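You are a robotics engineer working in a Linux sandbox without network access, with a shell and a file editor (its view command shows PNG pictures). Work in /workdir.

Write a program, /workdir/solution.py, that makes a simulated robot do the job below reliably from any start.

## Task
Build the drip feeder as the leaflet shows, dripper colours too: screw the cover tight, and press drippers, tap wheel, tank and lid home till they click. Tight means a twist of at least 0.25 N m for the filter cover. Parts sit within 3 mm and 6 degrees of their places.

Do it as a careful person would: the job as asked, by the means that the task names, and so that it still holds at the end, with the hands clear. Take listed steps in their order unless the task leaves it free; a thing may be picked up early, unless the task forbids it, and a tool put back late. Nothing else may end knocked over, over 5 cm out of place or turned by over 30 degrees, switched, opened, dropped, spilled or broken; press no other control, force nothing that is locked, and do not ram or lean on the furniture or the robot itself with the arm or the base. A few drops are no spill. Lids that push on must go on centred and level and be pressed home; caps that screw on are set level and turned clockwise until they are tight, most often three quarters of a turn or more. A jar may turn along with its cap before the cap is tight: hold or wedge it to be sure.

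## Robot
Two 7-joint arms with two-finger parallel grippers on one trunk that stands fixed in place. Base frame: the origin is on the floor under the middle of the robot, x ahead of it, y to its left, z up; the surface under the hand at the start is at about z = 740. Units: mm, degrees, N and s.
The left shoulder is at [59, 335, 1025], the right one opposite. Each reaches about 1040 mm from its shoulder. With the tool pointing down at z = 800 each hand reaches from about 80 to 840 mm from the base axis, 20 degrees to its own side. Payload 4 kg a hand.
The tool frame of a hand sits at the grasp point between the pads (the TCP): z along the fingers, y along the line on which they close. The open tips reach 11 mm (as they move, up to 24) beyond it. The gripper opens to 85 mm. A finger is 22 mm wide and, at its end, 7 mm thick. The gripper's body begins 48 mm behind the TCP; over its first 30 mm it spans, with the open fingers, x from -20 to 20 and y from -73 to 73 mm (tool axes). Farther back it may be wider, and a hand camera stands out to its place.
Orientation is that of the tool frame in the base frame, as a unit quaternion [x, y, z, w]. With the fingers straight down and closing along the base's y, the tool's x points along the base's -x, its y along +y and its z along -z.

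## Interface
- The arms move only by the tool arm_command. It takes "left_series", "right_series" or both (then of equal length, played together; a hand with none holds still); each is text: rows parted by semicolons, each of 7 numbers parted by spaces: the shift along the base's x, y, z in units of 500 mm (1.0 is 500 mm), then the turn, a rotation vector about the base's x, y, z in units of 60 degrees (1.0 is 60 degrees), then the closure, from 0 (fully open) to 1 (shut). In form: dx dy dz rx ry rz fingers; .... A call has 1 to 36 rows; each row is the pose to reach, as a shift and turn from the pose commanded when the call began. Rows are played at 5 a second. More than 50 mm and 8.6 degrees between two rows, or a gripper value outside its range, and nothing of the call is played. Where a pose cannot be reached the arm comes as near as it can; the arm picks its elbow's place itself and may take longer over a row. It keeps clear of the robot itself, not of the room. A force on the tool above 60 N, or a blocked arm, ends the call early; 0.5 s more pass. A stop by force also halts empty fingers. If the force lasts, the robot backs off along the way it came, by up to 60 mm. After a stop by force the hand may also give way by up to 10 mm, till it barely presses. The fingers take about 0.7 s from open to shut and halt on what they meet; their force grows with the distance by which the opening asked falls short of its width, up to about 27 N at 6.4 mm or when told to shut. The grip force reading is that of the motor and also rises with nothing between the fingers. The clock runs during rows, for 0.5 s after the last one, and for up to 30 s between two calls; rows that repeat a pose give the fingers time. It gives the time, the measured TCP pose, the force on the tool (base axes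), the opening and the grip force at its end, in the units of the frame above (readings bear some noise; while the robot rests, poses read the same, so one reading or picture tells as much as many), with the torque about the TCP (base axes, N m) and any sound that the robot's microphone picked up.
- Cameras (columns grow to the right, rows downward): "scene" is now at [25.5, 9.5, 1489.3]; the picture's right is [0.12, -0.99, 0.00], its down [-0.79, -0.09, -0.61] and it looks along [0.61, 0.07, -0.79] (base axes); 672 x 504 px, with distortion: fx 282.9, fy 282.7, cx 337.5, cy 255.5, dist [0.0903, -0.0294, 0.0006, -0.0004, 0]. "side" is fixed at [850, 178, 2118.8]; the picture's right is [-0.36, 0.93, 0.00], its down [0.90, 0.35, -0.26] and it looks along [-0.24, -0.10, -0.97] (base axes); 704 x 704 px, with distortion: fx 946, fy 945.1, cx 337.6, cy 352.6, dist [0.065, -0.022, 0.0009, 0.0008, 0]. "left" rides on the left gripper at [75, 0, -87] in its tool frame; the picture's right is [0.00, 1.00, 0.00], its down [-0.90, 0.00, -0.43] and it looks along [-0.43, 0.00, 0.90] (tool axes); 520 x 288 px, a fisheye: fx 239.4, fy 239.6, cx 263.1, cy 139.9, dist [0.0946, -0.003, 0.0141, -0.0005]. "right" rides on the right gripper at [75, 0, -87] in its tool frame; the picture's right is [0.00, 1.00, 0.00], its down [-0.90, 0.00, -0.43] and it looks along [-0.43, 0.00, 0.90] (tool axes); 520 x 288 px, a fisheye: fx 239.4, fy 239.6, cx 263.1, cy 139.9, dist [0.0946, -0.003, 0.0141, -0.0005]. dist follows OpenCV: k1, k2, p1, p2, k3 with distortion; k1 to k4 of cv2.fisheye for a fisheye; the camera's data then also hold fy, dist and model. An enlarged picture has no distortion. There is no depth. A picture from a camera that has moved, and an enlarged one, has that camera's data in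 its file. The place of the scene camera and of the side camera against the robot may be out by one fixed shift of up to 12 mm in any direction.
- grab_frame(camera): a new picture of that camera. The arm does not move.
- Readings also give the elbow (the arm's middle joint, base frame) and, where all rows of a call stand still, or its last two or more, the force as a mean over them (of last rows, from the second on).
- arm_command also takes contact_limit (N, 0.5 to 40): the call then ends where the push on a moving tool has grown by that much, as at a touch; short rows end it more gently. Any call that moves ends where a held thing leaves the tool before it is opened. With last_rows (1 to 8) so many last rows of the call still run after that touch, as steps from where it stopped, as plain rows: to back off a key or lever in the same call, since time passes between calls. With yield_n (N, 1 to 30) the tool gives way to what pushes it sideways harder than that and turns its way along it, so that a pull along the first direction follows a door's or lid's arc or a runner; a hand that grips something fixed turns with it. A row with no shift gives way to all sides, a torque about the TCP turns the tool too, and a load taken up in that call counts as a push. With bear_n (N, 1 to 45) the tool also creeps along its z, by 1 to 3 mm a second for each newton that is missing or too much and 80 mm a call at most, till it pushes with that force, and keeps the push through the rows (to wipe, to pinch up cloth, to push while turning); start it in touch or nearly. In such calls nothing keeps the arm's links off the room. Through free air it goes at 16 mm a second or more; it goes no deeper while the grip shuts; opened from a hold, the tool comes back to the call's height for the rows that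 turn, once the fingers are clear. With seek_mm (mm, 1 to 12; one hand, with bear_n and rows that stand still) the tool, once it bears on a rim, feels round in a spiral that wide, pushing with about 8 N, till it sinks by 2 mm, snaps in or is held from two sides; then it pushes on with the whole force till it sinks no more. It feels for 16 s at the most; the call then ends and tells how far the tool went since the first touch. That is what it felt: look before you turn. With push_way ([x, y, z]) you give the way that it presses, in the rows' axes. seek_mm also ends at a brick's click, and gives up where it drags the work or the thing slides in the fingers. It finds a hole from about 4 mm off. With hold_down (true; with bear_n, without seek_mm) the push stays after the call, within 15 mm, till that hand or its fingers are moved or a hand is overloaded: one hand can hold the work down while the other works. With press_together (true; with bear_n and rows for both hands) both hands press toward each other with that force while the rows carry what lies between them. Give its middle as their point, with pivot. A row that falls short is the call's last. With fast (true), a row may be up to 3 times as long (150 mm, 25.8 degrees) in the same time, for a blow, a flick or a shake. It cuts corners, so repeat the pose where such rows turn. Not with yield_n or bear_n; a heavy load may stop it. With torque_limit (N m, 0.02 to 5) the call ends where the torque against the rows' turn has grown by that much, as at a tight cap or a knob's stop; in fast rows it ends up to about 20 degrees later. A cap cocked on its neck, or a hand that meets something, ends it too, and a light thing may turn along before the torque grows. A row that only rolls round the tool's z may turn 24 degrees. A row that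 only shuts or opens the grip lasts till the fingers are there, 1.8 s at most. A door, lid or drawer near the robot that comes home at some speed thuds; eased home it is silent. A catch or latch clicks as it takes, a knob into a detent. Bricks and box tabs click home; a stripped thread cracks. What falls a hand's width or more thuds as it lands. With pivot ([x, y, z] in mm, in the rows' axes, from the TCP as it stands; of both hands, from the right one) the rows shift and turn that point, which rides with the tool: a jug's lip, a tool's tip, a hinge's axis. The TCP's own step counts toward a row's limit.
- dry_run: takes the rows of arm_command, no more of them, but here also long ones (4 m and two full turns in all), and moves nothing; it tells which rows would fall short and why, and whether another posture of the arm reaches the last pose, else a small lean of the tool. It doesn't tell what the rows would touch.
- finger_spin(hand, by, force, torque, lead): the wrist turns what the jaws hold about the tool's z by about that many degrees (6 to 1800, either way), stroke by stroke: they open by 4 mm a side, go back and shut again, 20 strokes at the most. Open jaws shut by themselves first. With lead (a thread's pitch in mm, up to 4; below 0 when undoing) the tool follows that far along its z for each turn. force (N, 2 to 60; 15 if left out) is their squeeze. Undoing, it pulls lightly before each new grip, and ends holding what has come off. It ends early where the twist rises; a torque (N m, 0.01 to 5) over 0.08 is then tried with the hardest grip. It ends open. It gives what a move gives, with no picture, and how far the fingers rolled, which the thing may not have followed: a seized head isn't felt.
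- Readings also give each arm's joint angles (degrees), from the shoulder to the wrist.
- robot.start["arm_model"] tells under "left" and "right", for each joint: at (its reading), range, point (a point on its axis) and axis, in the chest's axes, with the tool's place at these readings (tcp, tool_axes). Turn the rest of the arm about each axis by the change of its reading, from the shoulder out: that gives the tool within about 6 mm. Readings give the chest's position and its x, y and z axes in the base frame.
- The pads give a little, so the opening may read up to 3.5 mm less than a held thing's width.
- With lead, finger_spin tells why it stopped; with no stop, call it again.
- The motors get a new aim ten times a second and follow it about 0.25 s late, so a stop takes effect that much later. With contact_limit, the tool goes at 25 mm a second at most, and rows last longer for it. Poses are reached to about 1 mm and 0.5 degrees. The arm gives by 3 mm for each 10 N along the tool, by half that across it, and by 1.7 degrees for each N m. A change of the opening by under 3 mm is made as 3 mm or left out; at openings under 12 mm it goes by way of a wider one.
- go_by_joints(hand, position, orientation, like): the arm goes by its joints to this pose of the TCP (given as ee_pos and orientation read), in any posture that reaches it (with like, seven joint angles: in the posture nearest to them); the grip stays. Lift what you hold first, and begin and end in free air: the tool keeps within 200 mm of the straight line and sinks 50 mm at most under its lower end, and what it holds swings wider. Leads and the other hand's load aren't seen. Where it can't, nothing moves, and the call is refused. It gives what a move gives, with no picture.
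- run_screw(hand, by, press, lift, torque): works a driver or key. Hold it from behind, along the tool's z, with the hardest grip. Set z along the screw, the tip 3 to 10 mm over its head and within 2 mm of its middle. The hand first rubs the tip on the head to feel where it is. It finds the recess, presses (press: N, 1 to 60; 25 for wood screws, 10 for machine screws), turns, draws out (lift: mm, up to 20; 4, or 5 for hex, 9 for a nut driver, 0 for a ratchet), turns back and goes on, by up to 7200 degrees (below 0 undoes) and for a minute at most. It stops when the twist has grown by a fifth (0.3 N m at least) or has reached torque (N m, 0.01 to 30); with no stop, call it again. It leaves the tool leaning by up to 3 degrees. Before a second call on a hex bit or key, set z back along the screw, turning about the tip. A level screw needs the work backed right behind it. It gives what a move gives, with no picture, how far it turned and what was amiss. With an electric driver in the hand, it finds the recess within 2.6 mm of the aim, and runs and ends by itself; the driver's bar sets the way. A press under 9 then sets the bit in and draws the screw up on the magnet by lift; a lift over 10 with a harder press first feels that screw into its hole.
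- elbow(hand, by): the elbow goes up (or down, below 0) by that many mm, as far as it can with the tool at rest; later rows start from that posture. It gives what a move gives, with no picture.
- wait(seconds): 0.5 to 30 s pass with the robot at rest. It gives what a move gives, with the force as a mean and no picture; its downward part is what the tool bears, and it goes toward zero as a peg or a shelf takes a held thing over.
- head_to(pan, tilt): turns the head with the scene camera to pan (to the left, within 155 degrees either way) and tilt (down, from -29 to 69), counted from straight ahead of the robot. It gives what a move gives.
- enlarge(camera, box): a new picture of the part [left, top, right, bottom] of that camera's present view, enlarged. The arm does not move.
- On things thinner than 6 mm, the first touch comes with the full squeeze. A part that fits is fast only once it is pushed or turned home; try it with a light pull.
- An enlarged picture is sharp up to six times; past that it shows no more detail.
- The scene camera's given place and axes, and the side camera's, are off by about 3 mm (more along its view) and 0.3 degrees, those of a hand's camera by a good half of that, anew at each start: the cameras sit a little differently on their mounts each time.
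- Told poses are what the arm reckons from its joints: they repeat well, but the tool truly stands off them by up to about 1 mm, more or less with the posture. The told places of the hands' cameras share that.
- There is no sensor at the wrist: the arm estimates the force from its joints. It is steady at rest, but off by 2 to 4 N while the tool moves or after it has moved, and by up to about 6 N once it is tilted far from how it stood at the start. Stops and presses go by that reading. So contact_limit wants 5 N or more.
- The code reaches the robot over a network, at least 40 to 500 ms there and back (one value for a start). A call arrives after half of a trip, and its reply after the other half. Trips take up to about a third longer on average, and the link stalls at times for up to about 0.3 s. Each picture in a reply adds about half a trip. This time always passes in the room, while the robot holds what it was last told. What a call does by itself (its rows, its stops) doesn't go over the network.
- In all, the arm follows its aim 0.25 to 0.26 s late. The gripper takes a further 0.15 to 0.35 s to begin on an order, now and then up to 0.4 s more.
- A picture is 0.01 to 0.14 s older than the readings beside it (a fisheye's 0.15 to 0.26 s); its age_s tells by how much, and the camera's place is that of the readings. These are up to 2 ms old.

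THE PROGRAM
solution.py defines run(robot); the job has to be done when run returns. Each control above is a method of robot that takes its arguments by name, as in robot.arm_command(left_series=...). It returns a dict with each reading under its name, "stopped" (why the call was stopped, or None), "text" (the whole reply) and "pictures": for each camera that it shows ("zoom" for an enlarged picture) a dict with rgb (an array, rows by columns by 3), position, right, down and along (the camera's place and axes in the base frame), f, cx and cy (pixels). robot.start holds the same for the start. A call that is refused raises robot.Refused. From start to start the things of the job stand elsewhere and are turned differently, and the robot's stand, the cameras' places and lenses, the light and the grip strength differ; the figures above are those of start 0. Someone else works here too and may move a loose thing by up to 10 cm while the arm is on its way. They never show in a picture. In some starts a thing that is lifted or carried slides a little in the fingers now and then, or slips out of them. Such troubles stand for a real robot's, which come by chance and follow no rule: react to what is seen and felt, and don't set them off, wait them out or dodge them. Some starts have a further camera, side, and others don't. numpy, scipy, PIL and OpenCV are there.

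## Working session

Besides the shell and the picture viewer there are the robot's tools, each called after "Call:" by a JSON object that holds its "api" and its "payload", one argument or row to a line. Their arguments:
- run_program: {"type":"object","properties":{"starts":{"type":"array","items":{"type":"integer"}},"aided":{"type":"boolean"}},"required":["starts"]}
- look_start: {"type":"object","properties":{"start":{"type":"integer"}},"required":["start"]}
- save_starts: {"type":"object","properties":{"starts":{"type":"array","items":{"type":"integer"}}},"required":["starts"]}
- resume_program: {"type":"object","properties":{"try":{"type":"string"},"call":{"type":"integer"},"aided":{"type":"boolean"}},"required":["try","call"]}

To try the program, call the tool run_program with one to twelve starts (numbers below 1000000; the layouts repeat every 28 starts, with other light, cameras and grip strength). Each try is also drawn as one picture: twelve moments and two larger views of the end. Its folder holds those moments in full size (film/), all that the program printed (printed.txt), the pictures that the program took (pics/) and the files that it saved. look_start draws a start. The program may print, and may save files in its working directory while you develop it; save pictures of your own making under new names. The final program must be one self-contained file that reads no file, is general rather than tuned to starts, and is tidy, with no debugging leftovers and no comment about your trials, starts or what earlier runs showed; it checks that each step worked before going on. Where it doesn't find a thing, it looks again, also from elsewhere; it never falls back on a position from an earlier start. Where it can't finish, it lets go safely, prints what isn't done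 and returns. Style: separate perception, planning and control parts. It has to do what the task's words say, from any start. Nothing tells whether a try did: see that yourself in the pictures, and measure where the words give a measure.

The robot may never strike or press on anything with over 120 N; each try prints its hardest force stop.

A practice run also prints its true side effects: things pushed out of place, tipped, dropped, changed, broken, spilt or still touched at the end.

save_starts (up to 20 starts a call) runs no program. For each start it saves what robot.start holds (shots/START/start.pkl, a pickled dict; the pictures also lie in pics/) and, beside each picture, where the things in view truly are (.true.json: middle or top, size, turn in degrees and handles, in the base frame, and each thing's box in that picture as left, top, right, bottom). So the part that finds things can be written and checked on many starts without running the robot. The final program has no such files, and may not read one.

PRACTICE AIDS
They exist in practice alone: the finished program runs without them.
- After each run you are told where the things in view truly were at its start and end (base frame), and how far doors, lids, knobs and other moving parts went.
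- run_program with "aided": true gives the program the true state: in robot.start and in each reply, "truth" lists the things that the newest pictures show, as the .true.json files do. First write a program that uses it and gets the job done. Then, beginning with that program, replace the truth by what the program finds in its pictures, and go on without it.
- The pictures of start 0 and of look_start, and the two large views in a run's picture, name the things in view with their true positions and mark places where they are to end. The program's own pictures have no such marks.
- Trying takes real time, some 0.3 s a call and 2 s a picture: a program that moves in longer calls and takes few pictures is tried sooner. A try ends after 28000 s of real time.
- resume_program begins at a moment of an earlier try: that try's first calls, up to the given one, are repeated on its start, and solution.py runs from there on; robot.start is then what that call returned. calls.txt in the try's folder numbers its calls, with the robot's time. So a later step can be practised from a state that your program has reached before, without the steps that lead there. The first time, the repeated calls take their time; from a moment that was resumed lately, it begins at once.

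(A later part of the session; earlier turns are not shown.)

```bash
cd /workdir; cat src/a_geometry.py src/b_models.py
```

```text
import itertools
import re
from collections import Counter
from dataclasses import dataclass, field, replace
from functools import cache, cached_property

import cv2
import numpy as np
from scipy import ndimage
from scipy.spatial.transform import Rotation

# ----------------------------------------------------------------------------------------
# Geometry helpers (mm and degrees, base frame)
# ----------------------------------------------------------------------------------------

X, Y, UP = np.eye(3)


def vec(*values):
    return np.array(values, float)


def norm(v):
    return np.sqrt(np.einsum("...i,...i", v, v))


def unit(v):
    v = np.asarray(v, float)
    return v / np.maximum(norm(v), 1e-9)[..., None]


def cross(a, b):
    return a[..., [1, 2, 0]] * b[..., [2, 0, 1]] - a[..., [2, 0, 1]] * b[..., [1, 2, 0]]


def turns(vectors):
    """Rotation matrix (or a stack of them) of a rotation vector."""
    return Rotation.from_rotvec(vectors, degrees=True).as_matrix()


def turn(axis, degrees):
    return turns(np.asarray(degrees, float)[..., None] * axis)


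def rotvec(matrix):
    return Rotation.from_matrix(matrix).as_rotvec(degrees=True)


def angle_between(a, b):
    return np.degrees(np.arccos(np.clip(np.sum(unit(a) * unit(b), -1), -1, 1)))


def turn_between(a, b):
    """The angle of the rotation between two sets of axes (or stacks of them)."""
    return np.degrees(np.arccos(np.clip(((a * b).sum((-2, -1)) - 1) / 2, -1, 1)))


def heading(degrees):
    return vec(np.cos(np.radians(degrees)), np.sin(np.radians(degrees)), 0)


def basis(axis):
    """Two unit vectors square to the axis and to each other; the first is level."""
    first = unit(cross(UP, axis)) if abs(axis[2]) < 0.9999 else unit(cross(axis, X))
    return first, cross(axis, first)


def align(a, b):
    """The shortest rotation that takes direction a to direction b."""
    pivot = cross(a, b)
    return turn(unit(pivot) if norm(pivot) > 1e-9 else basis(a)[0], angle_between(a, b))


def circle(centre, axis, radius, count):
    """Points on a circle and the stretch of it that each stands for."""
    first, second = basis(axis)
    angles = (np.arange(count)[:, None] + 0.5) * 2 * np.pi / count
    return (centre + radius * (np.cos(angles) * first + np.sin(angles) * second),
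            (np.cos(angles) * second - np.sin(angles) * first) * radius * 2 * np.pi / count)


def segment(start, end, spacing):
    """Points along a line and the stretch of it that each stands for."""
    count = max(int(norm(end - start) / spacing), 1)
    shares = (np.arange(count)[:, None] + 0.5) / count
    return start + shares * (end - start), np.tile((end - start) / count, (count, 1))


def limbs(start, end, radii, eye, spacing):
    """The two lines that bound a rod or a cone as the eye sees it; none if it looks along it."""
    axis = unit(end - start)
    level = (eye - start) @ axis
    outward = eye - start - level * axis
    facing = (radii[0] + (radii[1] - radii[0]) * level / norm(end - start)) / max(norm(outward), 1e-6)
    if abs(facing) > 0.97:
        return []
    ways = [facing * unit(outward) + side * np.sqrt(1 - facing ** 2) * cross(axis, unit(outward)) for side in (-1, 1)]
    return [segment(start + radii[0] * way, end + radii[1] * way, spacing) for way in ways]


def lattice(first, second, step):
    """Points `step` apart all over the parallelogram that reaches out by both vectors, either way."""
    a, b = (np.outer(np.linspace(-1, 1, 2 * round(norm(reach) / step) + 1), reach) for reach in (first, second))
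    return (a[:, None] + b).reshape(-1, 3)


def join(curves):
    return tuple(np.vstack(column) for column in zip(*curves))


@dataclass
class Frame:
    """A rigid pose: origin p and axes R (as columns)."""
    p: np.ndarray
    R: np.ndarray

    def to_world(self, points):
        return np.asarray(points, float) @ self.R.T + self.p

    def to_local(self, points):
        return (np.asarray(points, float) - self.p) @ self.R

    def shifted(self, by):
        return Frame(self.p + by, self.R)

    def turned(self, rotation, about):
        return Frame(about + rotation @ (self.p - about), rotation @ self.R)

    def moved(self, motion):
        return motion @ self

    def __matmul__(self, other):
        return Frame(self.to_world(other.p), self.R @ other.R)

    def inverse(self):
        return Frame(-self.R.T @ self.p, self.R.T)

    def is_near(self, other, distance, degrees):
        return norm(self.p - other.p) < distance and turn_between(self.R, other.R) < degrees


def tool_axes(yaw, lean=0.0):
    """Fingers down, leaning towards the heading `yaw`, with the camera on the far side."""
    return turn(UP, yaw) @ turn(Y, -lean) @ np.diag([1.0, -1.0, -1.0])


# ----------------------------------------------------------------------------------------
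# Models: solids, the kit's parts, the fixtures and the gripper
# ----------------------------------------------------------------------------------------

TABLE_Z, BOARD_Z = 740.0, 750.0


def box_distance(excess):
    return norm(np.maximum(excess, 0)) + np.minimum(excess.max(-1), 0)


def slab_crossing(starts, ways, half):
    """After how many of their `ways` lines enter and leave the range from -half to half."""
    ways = np.where(np.abs(ways) < 1e-9, 1e-9, ways)
    return -starts / ways - half / np.abs(ways), -starts / ways + half / np.abs(ways)


class Cylinder:
    def __init__(self, centre, axis, half, radius):
        self.centre, self.axis, self.half, self.radius = centre, axis, half, radius
        self.extent = half * np.abs(axis) + radius * np.sqrt(np.maximum(1 - axis ** 2, 0))

    def distance(self, points):
        offset = points - self.centre
        height = offset @ self.axis
        radius = np.sqrt(np.maximum((offset ** 2).sum(-1) - height ** 2, 0))
        return box_distance(np.stack([radius - self.radius, np.abs(height) - self.half], -1))

    def crossing(self, points, ways, skin):
        """How far along their ways lines from these points enter and leave it, under its skin."""
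        across = np.array(basis(self.axis)).T
        offset, drift = (points - self.centre) @ across, ways @ across
        room = (self.radius - skin) ** 2 - norm(offset) ** 2 + (offset * unit(drift)).sum(-1) ** 2
        side = slab_crossing((offset * unit(drift)).sum(-1), norm(drift), np.sign(room) * np.sqrt(np.abs(room)))
        ends = slab_crossing((points - self.centre) @ self.axis, ways @ self.axis, self.half - skin)
        return np.maximum(side[0], ends[0]), np.minimum(side[1], ends[1])

    def corners(self):
        return np.vstack([circle(self.centre + h * self.axis, self.axis, self.radius, 16)[0]
                          for h in (-self.half, self.half)])


class Box:
    SIGNS = np.array(list(itertools.product((-1, 1), repeat=3)))

    def __init__(self, frame, low, high):
        self.half = (vec(*high) - low) / 2
        self.centre, self.R = frame.to_world(self.half + low), frame.R
        self.extent = np.abs(self.R) @ self.half

    def distance(self, points):
        return box_distance(np.abs((points - self.centre) @ self.R) - self.half)

    def crossing(self, points, ways, skin):
        enter, leave = slab_crossing((points - self.centre) @ self.R, ways @ self.R, self.half - skin)
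        return enter.max(-1), leave.min(-1)

    def corners(self):
        return self.centre + (self.SIGNS * self.half) @ self.R.T

    def edges(self, spacing):
        corners = self.corners()
        return [segment(corners[a], corners[b], spacing) for a, b in itertools.combinations(range(8), 2)
                if a ^ b in (1, 2, 4)]


class Heap:
    """Crumpled cloth, known by the signed distance to its outline on a grid over the table."""
    HEIGHT = 70.0

    def __init__(self, origin, cell, outline_distance):
        self.origin, self.cell, self.outline_distance = origin, cell, outline_distance
        covered = origin + cell * np.argwhere(outline_distance < 8)
        self.extent = vec(*np.ptp(covered, axis=0), self.HEIGHT) / 2
        self.centre = vec(*covered.min(0), TABLE_Z) + self.extent

    def distance(self, points):
        cells = (points[:, :2] - self.origin).T / self.cell
        outside = ndimage.map_coordinates(self.outline_distance, cells, order=1, mode="nearest")
        return np.maximum(outside, 0.7 * (points[:, 2] - TABLE_Z - np.clip(8 - outside, 0, self.HEIGHT)))


@dataclass(frozen=True, eq=False)
class Shape:
    """A turned part. Heights count from its middle, towards the end that is up when built in."""
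    name: str
    sections: tuple   # (from, to, radius at from, radius at to, paint); paint None is the part's colour
    bores: tuple      # (from, to, radius)
    rings: tuple      # (height, radius) of the circles that show as edges
    bevels: tuple = ()  # (height, radius) of the circles that show only against the background
    peg: float = 0.0  # how much of it is in a hole when it stands upright
    lobes: int = 0    # how many lobes its widest section has

    @property
    def half(self):
        return self.sections[-1][1]

    @property
    def radius(self):
        return max(max(section[2:4]) for section in self.sections)

    @property
    def size(self):
        """No point of it lies farther from its middle."""
        return np.hypot(self.half, self.radius)

    @property
    def long(self):
        return self.half > self.radius

    def width_at(self, height):
        return 2 * max(max(r0, r1) for low, high, r0, r1, _ in self.sections if low <= height <= high)


DRIPPER = Shape("dripper",
                ((-19.5, -18.3, 2.9, 4, "black"), (-18.3, -7.7, 4, 4, "black"), (-7.7, -7.1, 9.65, 10.25, None),
                 (-7.1, 7.2, 10.25, 10.25, None), (7.2, 7.8, 10.25, 9.65, None), (7.8, 13.8, 2.4, 2.4, None),
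                 (13.8, 19.5, 3.25, 2, None)),
                (), ((-19.6, 2.85), (-7.7, 9.65), (7.8, 9.65), (13.8, 3.25), (19.4, 2)),
                bevels=((-7.1, 10.25), (7.2, 10.25)), peg=11.8)
WHEEL = Shape("tap wheel",
              ((-7, -3.2, 7.8, 8, None), (-3.2, 3.7, 16, 16, None), (3.7, 7, 12, 11.3, None)),
              ((-7, 3, 4.5),),
              ((-6.1, 4.5), (-7.4, 5.5), (-7.4, 7.4), (-3.2, 15.95), (3.7, 15.95), (6.8, 11.3)),
              bevels=((-6.7, 8),), lobes=8)
SCREEN = Shape("filter screen",
               ((-26, -18, 15, 15, None), (-18, 18, 13.5, 13.5, None), (18, 26, 15, 15, None)),
               ((-26, 26, 11),), ((-25.9, 14.9), (-26, 11), (-18, 14.9), (18, 14.9), (25.9, 14.9), (26, 11)))
SEAL = Shape("orange seal",
             ((-6.5, -5, 8.9, 10.4, None), (-5, -1.4, 10.4, 10.4, None), (-1.4, 5.7, 16, 16, None),
              (5.7, 6.5, 16, 15.3, None)),
             ((-6.5, 6.5, 5),), ((-6.5, 5), (-6.5, 8.9), (-5, 10.4), (-1.5, 10.5), (-1.1, 15.9), (6.5, 15.3), (6.5, 5)),
             bevels=((5.7, 16),))
COVER = Shape("filter cover",
              ((-24.5, 8, 29.35, 29.35, None), (8, 10.7, 28.8, 28.8, None), (10.7, 24.5, 13, 13, None)),
              ((-24.5, 5.5, 27), (10, 24.5, 8)),
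              ((-24.4, 29.25), (-24.5, 27), (5.5, 27), (5.5, 4.8), (10.55, 28.65), (24.3, 12.7), (24.6, 9)),
              bevels=((8, 29.35),))
TANK = Shape("feed tank",
             ((-59.5, -47.5, 6.9, 6.9, None), (-47.5, -40.5, 10, 27, None), (-40.5, 59.5, 27, 27, None)),
             ((-39.5, 59.5, 25), (-44, -39.5, 10)),
             ((-59.4, 5.5), (-47.5, 6.9), (-44, 3.75), (-39.5, 25), (-40.4, 27), (-37, 27), (59.5, 27), (59.5, 25),
              *((mark + side, 27) for mark in (-14.9, 6.2, 27.3, 48.4) for side in (-0.5, 0.5))), peg=12)
LID = Shape("tank lid",
            ((-13, -12, 29, 30, None), (-12, -2, 30, 30, None), (-2, -1, 30, 29, None), (-1, 12, 9, 9, None),
             (12, 13, 9, 8, None)),
            ((-13, -4, 27.4),), ((-12.4, 27.4), (-12, 29.95), (-4, 27.4), (-2, 30), (-0.9, 9.05), (13, 8)),
            bevels=((12, 9),))

COLOURS = {WHEEL: "yellow", SCREEN: "grey", SEAL: "orange", COVER: "black", TANK: "grey", LID: "yellow"}
DRIPPER_COLOURS = ("red", "green", "blue")
SEARCH_ORDER = (DRIPPER, LID, WHEEL, SEAL, COVER, TANK, SCREEN)   # the plainest to tell come first


@dataclass(frozen=True)
class Fitting:
    """Where a kind of part may be gripped and how it goes in."""
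    bands: tuple           # (from, to, cost) of the stretches of its side that the pads may take
    places: tuple          # of its middle when it is home, in the feeder's frame
    entry: float           # how far above its place it would come to rest on its mate's rim
    clicks: bool = False   # it is pressed home till it clicks
    thread: float = 0.0    # how far it is screwed down
    soft: bool = False     # it has to be held lightly to stay round


FITTINGS = {   # in the leaflet's order
    DRIPPER: Fitting(((-7.7, 7.8, 0),), tuple((-40, 100 - 40 * i, 43.7) for i in range(6)), 11.8, clicks=True),
    WHEEL: Fitting(((-3.2, 3.7, 0),), ((35, -60, 47),), 10, clicks=True),
    SCREEN: Fitting(((18, 26, 0),), ((35, 45, 42),), 44),
    SEAL: Fitting(((-1.4, 6.5, 0),), ((35, 45, 69.4),), 5.1, soft=True),
    COVER: Fitting(((-10, 8, 0), (10.7, 24.5, 1)), ((35, 45, 70),), 14.5, thread=9.3),
    TANK: Fitting(((-25, 5, 0.3), (-5, 25, 0), (15, 45, 0.3)), ((35, 45, 141),), 13, clicks=True),
    LID: Fitting(((-1, 13, 0), (-13, -1, 1)), ((35, 45, 204),), 9.5, clicks=True),
}


@dataclass(eq=False)
class Part:
    shape: Shape
    colour: str
    centre: np.ndarray
    axis: np.ndarray
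    spoke: np.ndarray = field(default_factory=lambda: heading(10))   # towards one of its lobes
    score: float = 0.0
    squash: np.ndarray = field(default_factory=lambda: np.zeros(3))  # the share of its width that it gives

    @property
    def kind(self):
        return self.shape, self.colour

    @property
    def name(self):
        return f"{self.colour} dripper" if self.shape is DRIPPER else self.shape.name

    def at(self, height):
        return self.centre + height * self.axis

    def moved(self, motion):
        return replace(self, centre=motion.to_world(self.centre), axis=motion.R @ self.axis,
                       spoke=motion.R @ self.spoke, squash=motion.R @ self.squash)

    def solids(self):
        return [Cylinder(self.at((low + high) / 2), self.axis, (high - low) / 2, max(r0, r1))
                for low, high, r0, r1, _ in self.shape.sections]

    def contains(self, points, skin):
        """Which points lie deeper than `skin` in the material."""
        height = (points - self.centre) @ self.axis
        radius = norm(points - self.at(height[..., None]))
        inside = np.zeros(height.shape, bool)
        for low, high, r0, r1, _ in self.shape.sections:
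            wall = r0 + (r1 - r0) * (height - low) / (high - low)
            inside |= (height > low + skin / 4) & (height < high - skin / 4) & (radius < wall - skin)
        for low, high, r in self.shape.bores:
            inside &= ~((height > low - skin) & (height < high + skin) & (radius < r + skin))
        return inside

    def hulls(self):
        """For each section, points whose convex hull it is."""
        ring = circle(0, self.axis, 1, 24)[0]
        return [np.vstack([self.at(low) + r0 * ring, self.at(high) + r1 * ring])
                for low, high, r0, r1, _ in self.shape.sections]

    def footing(self):
        """Points of its skin that it may rest on; upright, its peg is taken to be in a hole."""
        points = np.vstack(self.hulls())
        sunk = self.shape.peg if self.axis[2] > 0.97 else 0
        return points[(points - self.centre) @ self.axis > sunk - self.shape.half - 0.1]

    def patches(self, eye):
        """Convex patches and their paints, in the order in which to paint them."""
        level = (eye - self.centre) @ self.axis
        patches = [(abs(level - (low + high) / 2), hull, paint or self.colour)
                   for hull, (low, high, _, _, paint) in zip(self.hulls(), self.shape.sections)]
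        patches = [patch[1:] for patch in sorted(patches, key=lambda patch: -patch[0])]
        end = np.sign(level) * self.shape.half
        return patches + [(circle(self.at(end), self.axis, r, 16)[0], "hollow")
                          for low, high, r in self.shape.bores if end in (low, high) and abs(level) > abs(end)]

    def outline(self, eye):
        """Samples of the edges and limbs that the part itself does not hide."""
        shape = self.shape
        spacing = shape.radius / 8
        curves = [circle(self.at(h), self.axis, r, max(int(7 * r / spacing), 8)) for h, r in shape.bevels + shape.rings]
        soft = sum(len(points) for points, _ in curves[:len(shape.bevels)])
        for low, high, r0, r1, _ in shape.sections:
            if high - low > 3:
                curves += limbs(self.at(low), self.at(high), (r0, r1), eye, spacing)
        points, stretches = join(curves)
        sight = unit(eye - points)[:, None]
        _, wall = Cylinder(self.centre, self.axis, shape.half, shape.radius).crossing(points, sight[:, 0], 0.9)
        steps = np.c_[np.tile(np.geomspace(0.7, 2 * shape.size, 28), (len(points), 1)), np.maximum(wall, 0.7)]
        shown = ~self.contains(points[:, None] + steps[..., None] * sight, 0.2).any(1)
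        shown[:soft] &= ~self.contains((points[:, None] + vec(-1.5, -0.5, 0.5)[:, None] * sight)[:soft], 0.04).any(1)
        points, stretches = points[shown], stretches[shown]
        return self.deformed(points), 10 * (self.deformed(points + stretches / 10) - self.deformed(points))

    def deformed(self, points):
        """Points of the turned shape, moved in to the hollows between its lobes and by its squash."""
        radial = points - self.at(((points - self.centre) @ self.axis)[:, None])
        across = cross(self.axis, self.spoke)
        angle = np.arctan2(radial @ across, radial @ cross(across, self.axis))
        depth = np.clip(1 - 1.35 * np.cos(self.shape.lobes * angle), 0, 2) * (norm(radial) > self.shape.radius - 1)
        return points - depth[:, None] * unit(radial) - np.outer(radial @ unit(self.squash), self.squash)

    def spins(self):
        """The part as it is and, if it has lobes, turned by shares of a lobe."""
        turns = np.arange(3) * 120 / self.shape.lobes if self.shape.lobes else [0.0]
        return [replace(self, spoke=turn(self.axis, degrees) @ self.spoke) for degrees in turns]


def solids_of(parts):
    return [solid for part in parts for solid in part.solids()]


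@dataclass
class Fixture:
    """A thing that stands upright and stays where it is."""
    frame: Frame
    score: float = 0.0

    @property
    def centre(self):
        return self.frame.p

    def moved(self, motion):
        return replace(self, frame=motion @ self.frame)

    def box(self, corners):
        return Box(self.frame, *corners)


class Board(Fixture):
    """The plywood board with its two dripper racks and the tank's stand; z = 0 on its top."""
    colour = "wood"
    SLAB = ((-130, -340, -10), (130, 340, 0))
    BLOCKS = (((-99, -314, 0), (-71, -176, 16)), ((-39, -314, 0), (-11, -176, 16)),
              ((44, 254, 0), (96, 306, 20)))
    HOLES = [((x, y, 16), 4.5) for x in (-85, -25) for y in (-190, -245, -300)] + [((70, 280, 20), 7)]

    def solids(self):
        return [self.box(corners) for corners in (self.SLAB, *self.BLOCKS)]

    def patches(self, eye):
        return [(self.box(self.SLAB).corners(), "wood")]

    def outline(self, eye):
        holes = [circle(self.frame.to_world(centre), UP, radius, 8) for centre, radius in self.HOLES]
        return unhidden(*join(holes + [edge for box in self.solids() for edge in box.edges(12)]), eye, self.solids())


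class Feeder(Fixture):
    """The feeder's base; z = 0 under the middle of its plate, the row of holes towards -x."""
    colour = "black"
    PLATE = ((-75, -130, 0), (75, 130, 8.3))
    MANIFOLD = ((-55, -120, 8), (-25, 120, 36))
    HOLES = [(-40, 100 - 40 * i, 36) for i in range(6)]
    RODS = (   # (from, to, radius, paint): two pipes, the tap's post, its spindle and the filter bowl
        ((35, -48, 18), (35, 19, 18), 6, "white"), ((-25, -60, 18), (23, -60, 18), 6, "white"),
        ((35, -60, 8), (35, -60, 40), 12, "black"), ((35, -60, 40), (35, -60, 50), 4, "hollow"),
        ((35, 45, 8), (35, 45, 60), 26.1, "hollow"))
    RIMS = (((35, -60, 40), 12), ((35, -60, 50), 3), ((35, 45, 60), 26.1), ((35, 45, 60), 21.9))

    def solids(self):
        rods = [(*self.frame.to_world([start, end]), radius) for start, end, radius, _ in self.RODS]
        return [self.box(self.PLATE), *(Cylinder((a + b) / 2, unit(b - a), norm(b - a) / 2, radius) for a, b, radius in rods),
                self.box(self.MANIFOLD)]

    def patches(self, eye):
        paints = "black", *(rod[3] for rod in self.RODS), "white"
        return [(solid.corners(), paint) for solid, paint in zip(self.solids(), paints)]

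    def outline(self, eye):
        rounds = [(hole, 4.45) for hole in self.HOLES] + list(self.RIMS)
        curves = [circle(self.frame.to_world(centre), UP, radius, int(12 + radius)) for centre, radius in rounds]
        for start, end, radius, _ in self.RODS:
            curves += limbs(*self.frame.to_world([start, end]), (radius, radius), eye, 5)
        curves += self.box(self.PLATE).edges(12) + self.box(self.MANIFOLD).edges(8)
        return unhidden(*join(curves), eye, self.solids())


class Leaflet(Fixture):
    """The leaflet on its stand; the origin is the middle of the sheet's lower edge."""
    colour = "white"
    WIDTH, LENGTH, LEAN = 420.0, 297.0, 25.8

    @property
    def sheet(self):
        """Frame of the sheet: z runs up it, y to its left, x into it."""
        return Frame(self.frame.p, self.frame.R @ turn(Y, self.LEAN))

    def face(self):
        return self.sheet.to_world([(0, side * self.WIDTH / 2, up * self.LENGTH)
                                    for side, up in ((1, 0), (-1, 0), (-1, 1), (1, 1))])

    def solids(self):
        half = self.WIDTH / 2
        return [Box(self.sheet, (-3, -half - 3, 0), (25, half + 3, self.LENGTH + 3)),
                self.box(((75, -half, 0), (200, half, 150)))]

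    def patches(self, eye):
        return [(self.face(), "white")]

    def outline(self, eye):
        face = self.face()
        return join([segment(a, b, 12) for a, b in zip(face, np.roll(face, 1, 0))])


@dataclass
class Assembly:
    """The feeder with the parts that are built into it, as seen around the point `centre`."""
    feeder: Feeder
    parts: list
    centre: np.ndarray

    def moved(self, motion):
        return Assembly(self.feeder.moved(motion), [part.moved(motion) for part in self.parts], motion.to_world(self.centre))

    def outline(self, eye):
        curves = [unhidden(*self.feeder.outline(eye), eye, solids_of(self.parts))]
        for part in self.parts:
            if part.shape not in (SCREEN, SEAL):
                points, stretches = part.outline(eye)
                others = self.feeder.solids() + solids_of(other for other in self.parts if other is not part)
                curves.append(unhidden(points[::3], 3 * stretches[::3], eye, others))
        return join(curves)


def unhidden(points, stretches, eye, solids):
    """The samples of an outline that none of the solids hides from the eye."""
    shown = np.ones(len(points), bool)
    for solid in solids:
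        enter, leave = solid.crossing(points, unit(eye - points), 0.25)
        shown &= np.maximum(enter, 1.5) >= np.minimum(leave, norm(eye - points))
    return points[shown], stretches[shown]


@dataclass
class Gripper:
    """The gripper at a pose and an opening."""
    tool: Frame
    opening: float

    @property
    def centre(self):
        return self.tool.p

    def moved(self, motion):
        return replace(self, tool=motion @ self.tool)

    @staticmethod
    def tip(opening):
        """How far the finger tips reach beyond the TCP."""
        return np.sqrt(57.1 ** 2 - (opening / 2 - 5.4) ** 2) - 32.6

    def solids(self):
        tip, inner = self.tip(self.opening), self.opening / 2
        finger = (((-11.5, inner - 0.5, tip - 39), (11.5, inner + 8.5, tip + 0.5)),
                  ((-14, inner + 5, tip - 60), (14, inner + 15, tip - 6)),
                  ((-20, inner - 2, -90), (20, inner + 40, tip - 39)))
        return [Box(Frame(self.tool.p, self.tool.R @ turn(UP, side)), *corners)
                for side in (0, 180) for corners in finger] + [Box(self.tool, (-22, -60, -110), (22, 60, -48))]

    def outline(self, eye):
        """The edges of the pads that the hand's camera sees against the background."""
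        tip, inner = self.tip(self.opening), self.opening / 2 + 0.27
        lines = (((-11, inner, tip - 26), (-11, inner, tip - 5)), ((-6, inner, tip), (6, inner, tip)),
                 ((10.2, inner + 1.5, tip - 0.6), (10.2, inner + 6, tip - 0.6)))
        return join([segment(*self.tool.to_world(vec(1, side, 1) * ends), spacing)
                     for side in (-1, 1) for ends, spacing in zip(lines, (1, 1, 0.3))])

    @classmethod
    def finger_spheres(cls, opening):
        """The fingers as (x, y, z, radius) in the tool frame."""
        tip, inner = cls.tip(opening), opening / 2
        pad = [(x, inner + y, tip - z, 2) for x in (-9, -4.5, 0, 4.5, 9) for y in (2, 5.3)
               for z in (2, 6.5, 12, 18, 26, 35) if abs(x) < 9 or z > 2]
        pad += [(x, inner + 3.7, tip - 3.7, 3.7) for x in (-7.3, 7.3)]
        back = [(x, inner + 10, tip - z, 4) for x in (-4, 4) for z in (10.5, 17, 24, 32)]
        knuckle = [(x, inner + y, tip - z, 8) for x in (-6, 6) for y, z in ((8, 46), (18, 48), (27, 48))]
        link = [(x, inner + 27 + share * (34 - inner), tip - 48 - share * 48, 11)
                for x in (-8, 8) for share in (0.35, 0.7, 1)]
        one = np.array(pad + back + knuckle + link, float)
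        return np.vstack([one, one * vec(1, -1, 1, 1)])

    @classmethod
    def spheres(cls, opening):
        return np.vstack([cls.finger_spheres(opening), cls.body_spheres()])

    @staticmethod
    def body_spheres():
        palm = [(0, y, z, 21) for y, z in ((-12, -68), (12, -68), (-25, -88), (25, -88))]
        wrist = [(0, 0, z, r) for z, r in ((-125, 43), (-155, 46), (-190, 50), (-230, 50), (-270, 52), (-310, 56))]
        box = [(-42, y, z, 17) for y in (-8, 8) for z in (-92, -116)]
        camera = [(82, y, -102, 23) for y in (-6, 6)] + [(62, y, -148, 29) for y in (-28, 0, 28)]
        return np.array(palm + wrist + box + camera, float)


def inset(corners, point):
    """How far a point lies inside an outline on the table."""
    return cv2.pointPolygonTest(corners.astype(np.float32), tuple(map(float, point[:2])), True)


@dataclass
class World:
    """What is known of the table."""
    table: np.ndarray   # the corners of its top
    board: Board
    feeder: Feeder
    leaflet: Leaflet
    heaps: list = field(default_factory=list)
    loose: list = field(default_factory=list)
    built: list = field(default_factory=list)
    seats: list = field(default_factory=list)     # the parts still to be built in, each at its place
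    shunned: list = field(default_factory=list)   # tool poses that have led to trouble

    def missing(self):
        """The kinds of the parts that are still needed and not known to lie anywhere."""
        return list((Counter(seat.kind for seat in self.seats) - Counter(part.kind for part in self.loose)).elements())

    def take_in(self, found):
        """Parts that were found replace those known so far; the ones not seen are kept."""
        known, self.loose = self.loose, list(found)
        for part in known:
            if part.kind in self.missing() and all(norm(part.centre - new.centre) > 20 for new in found):
                self.loose.append(part)

    def forget(self, part):
        self.loose = [other for other in self.loose if norm(other.centre - part.centre) > 1]

    def move_feeder(self, feeder):
        motion = feeder.frame @ self.feeder.frame.inverse()
        self.feeder = feeder
        for part in self.built + self.seats:
            part.centre, part.spoke = motion.to_world(part.centre), motion.R @ part.spoke

    def floors(self):
        table = Box(Frame(vec(0, 0, TABLE_Z), np.eye(3)), (-2000, -2000, -500), (2000, 2000, 0))
        return [table] + self.board.solids() + self.feeder.solids() + solids_of(self.built)

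    def solids(self, without=None):
        return self.floors() + self.leaflet.solids() + solids_of(part for part in self.loose if part is not without)

    def floor_under(self, points, margin):
        """Height of the highest floor that reaches `margin` past each point on all sides."""
        heights = np.full(len(points), TABLE_Z)
        low, high = points.min(0), points.max(0)
        for solid in self.floors()[1:]:
            if (solid.centre + solid.extent < low)[:2].any() or (solid.centre - solid.extent > high)[:2].any():
                continue
            over = solid.distance(points * vec(1, 1, 0) + UP * solid.centre[2]) < -margin
            heights[over] = np.maximum(heights[over], solid.centre[2] + solid.extent[2])
        return heights

    def drop_heights(self, part, centres, margin):
        """How far the part would fall from each of these places."""
        points = (part.footing() - part.centre + centres[:, None]).reshape(-1, 3)
        return (points[:, 2] - self.floor_under(points, margin)).reshape(len(centres), -1).min(1)
```

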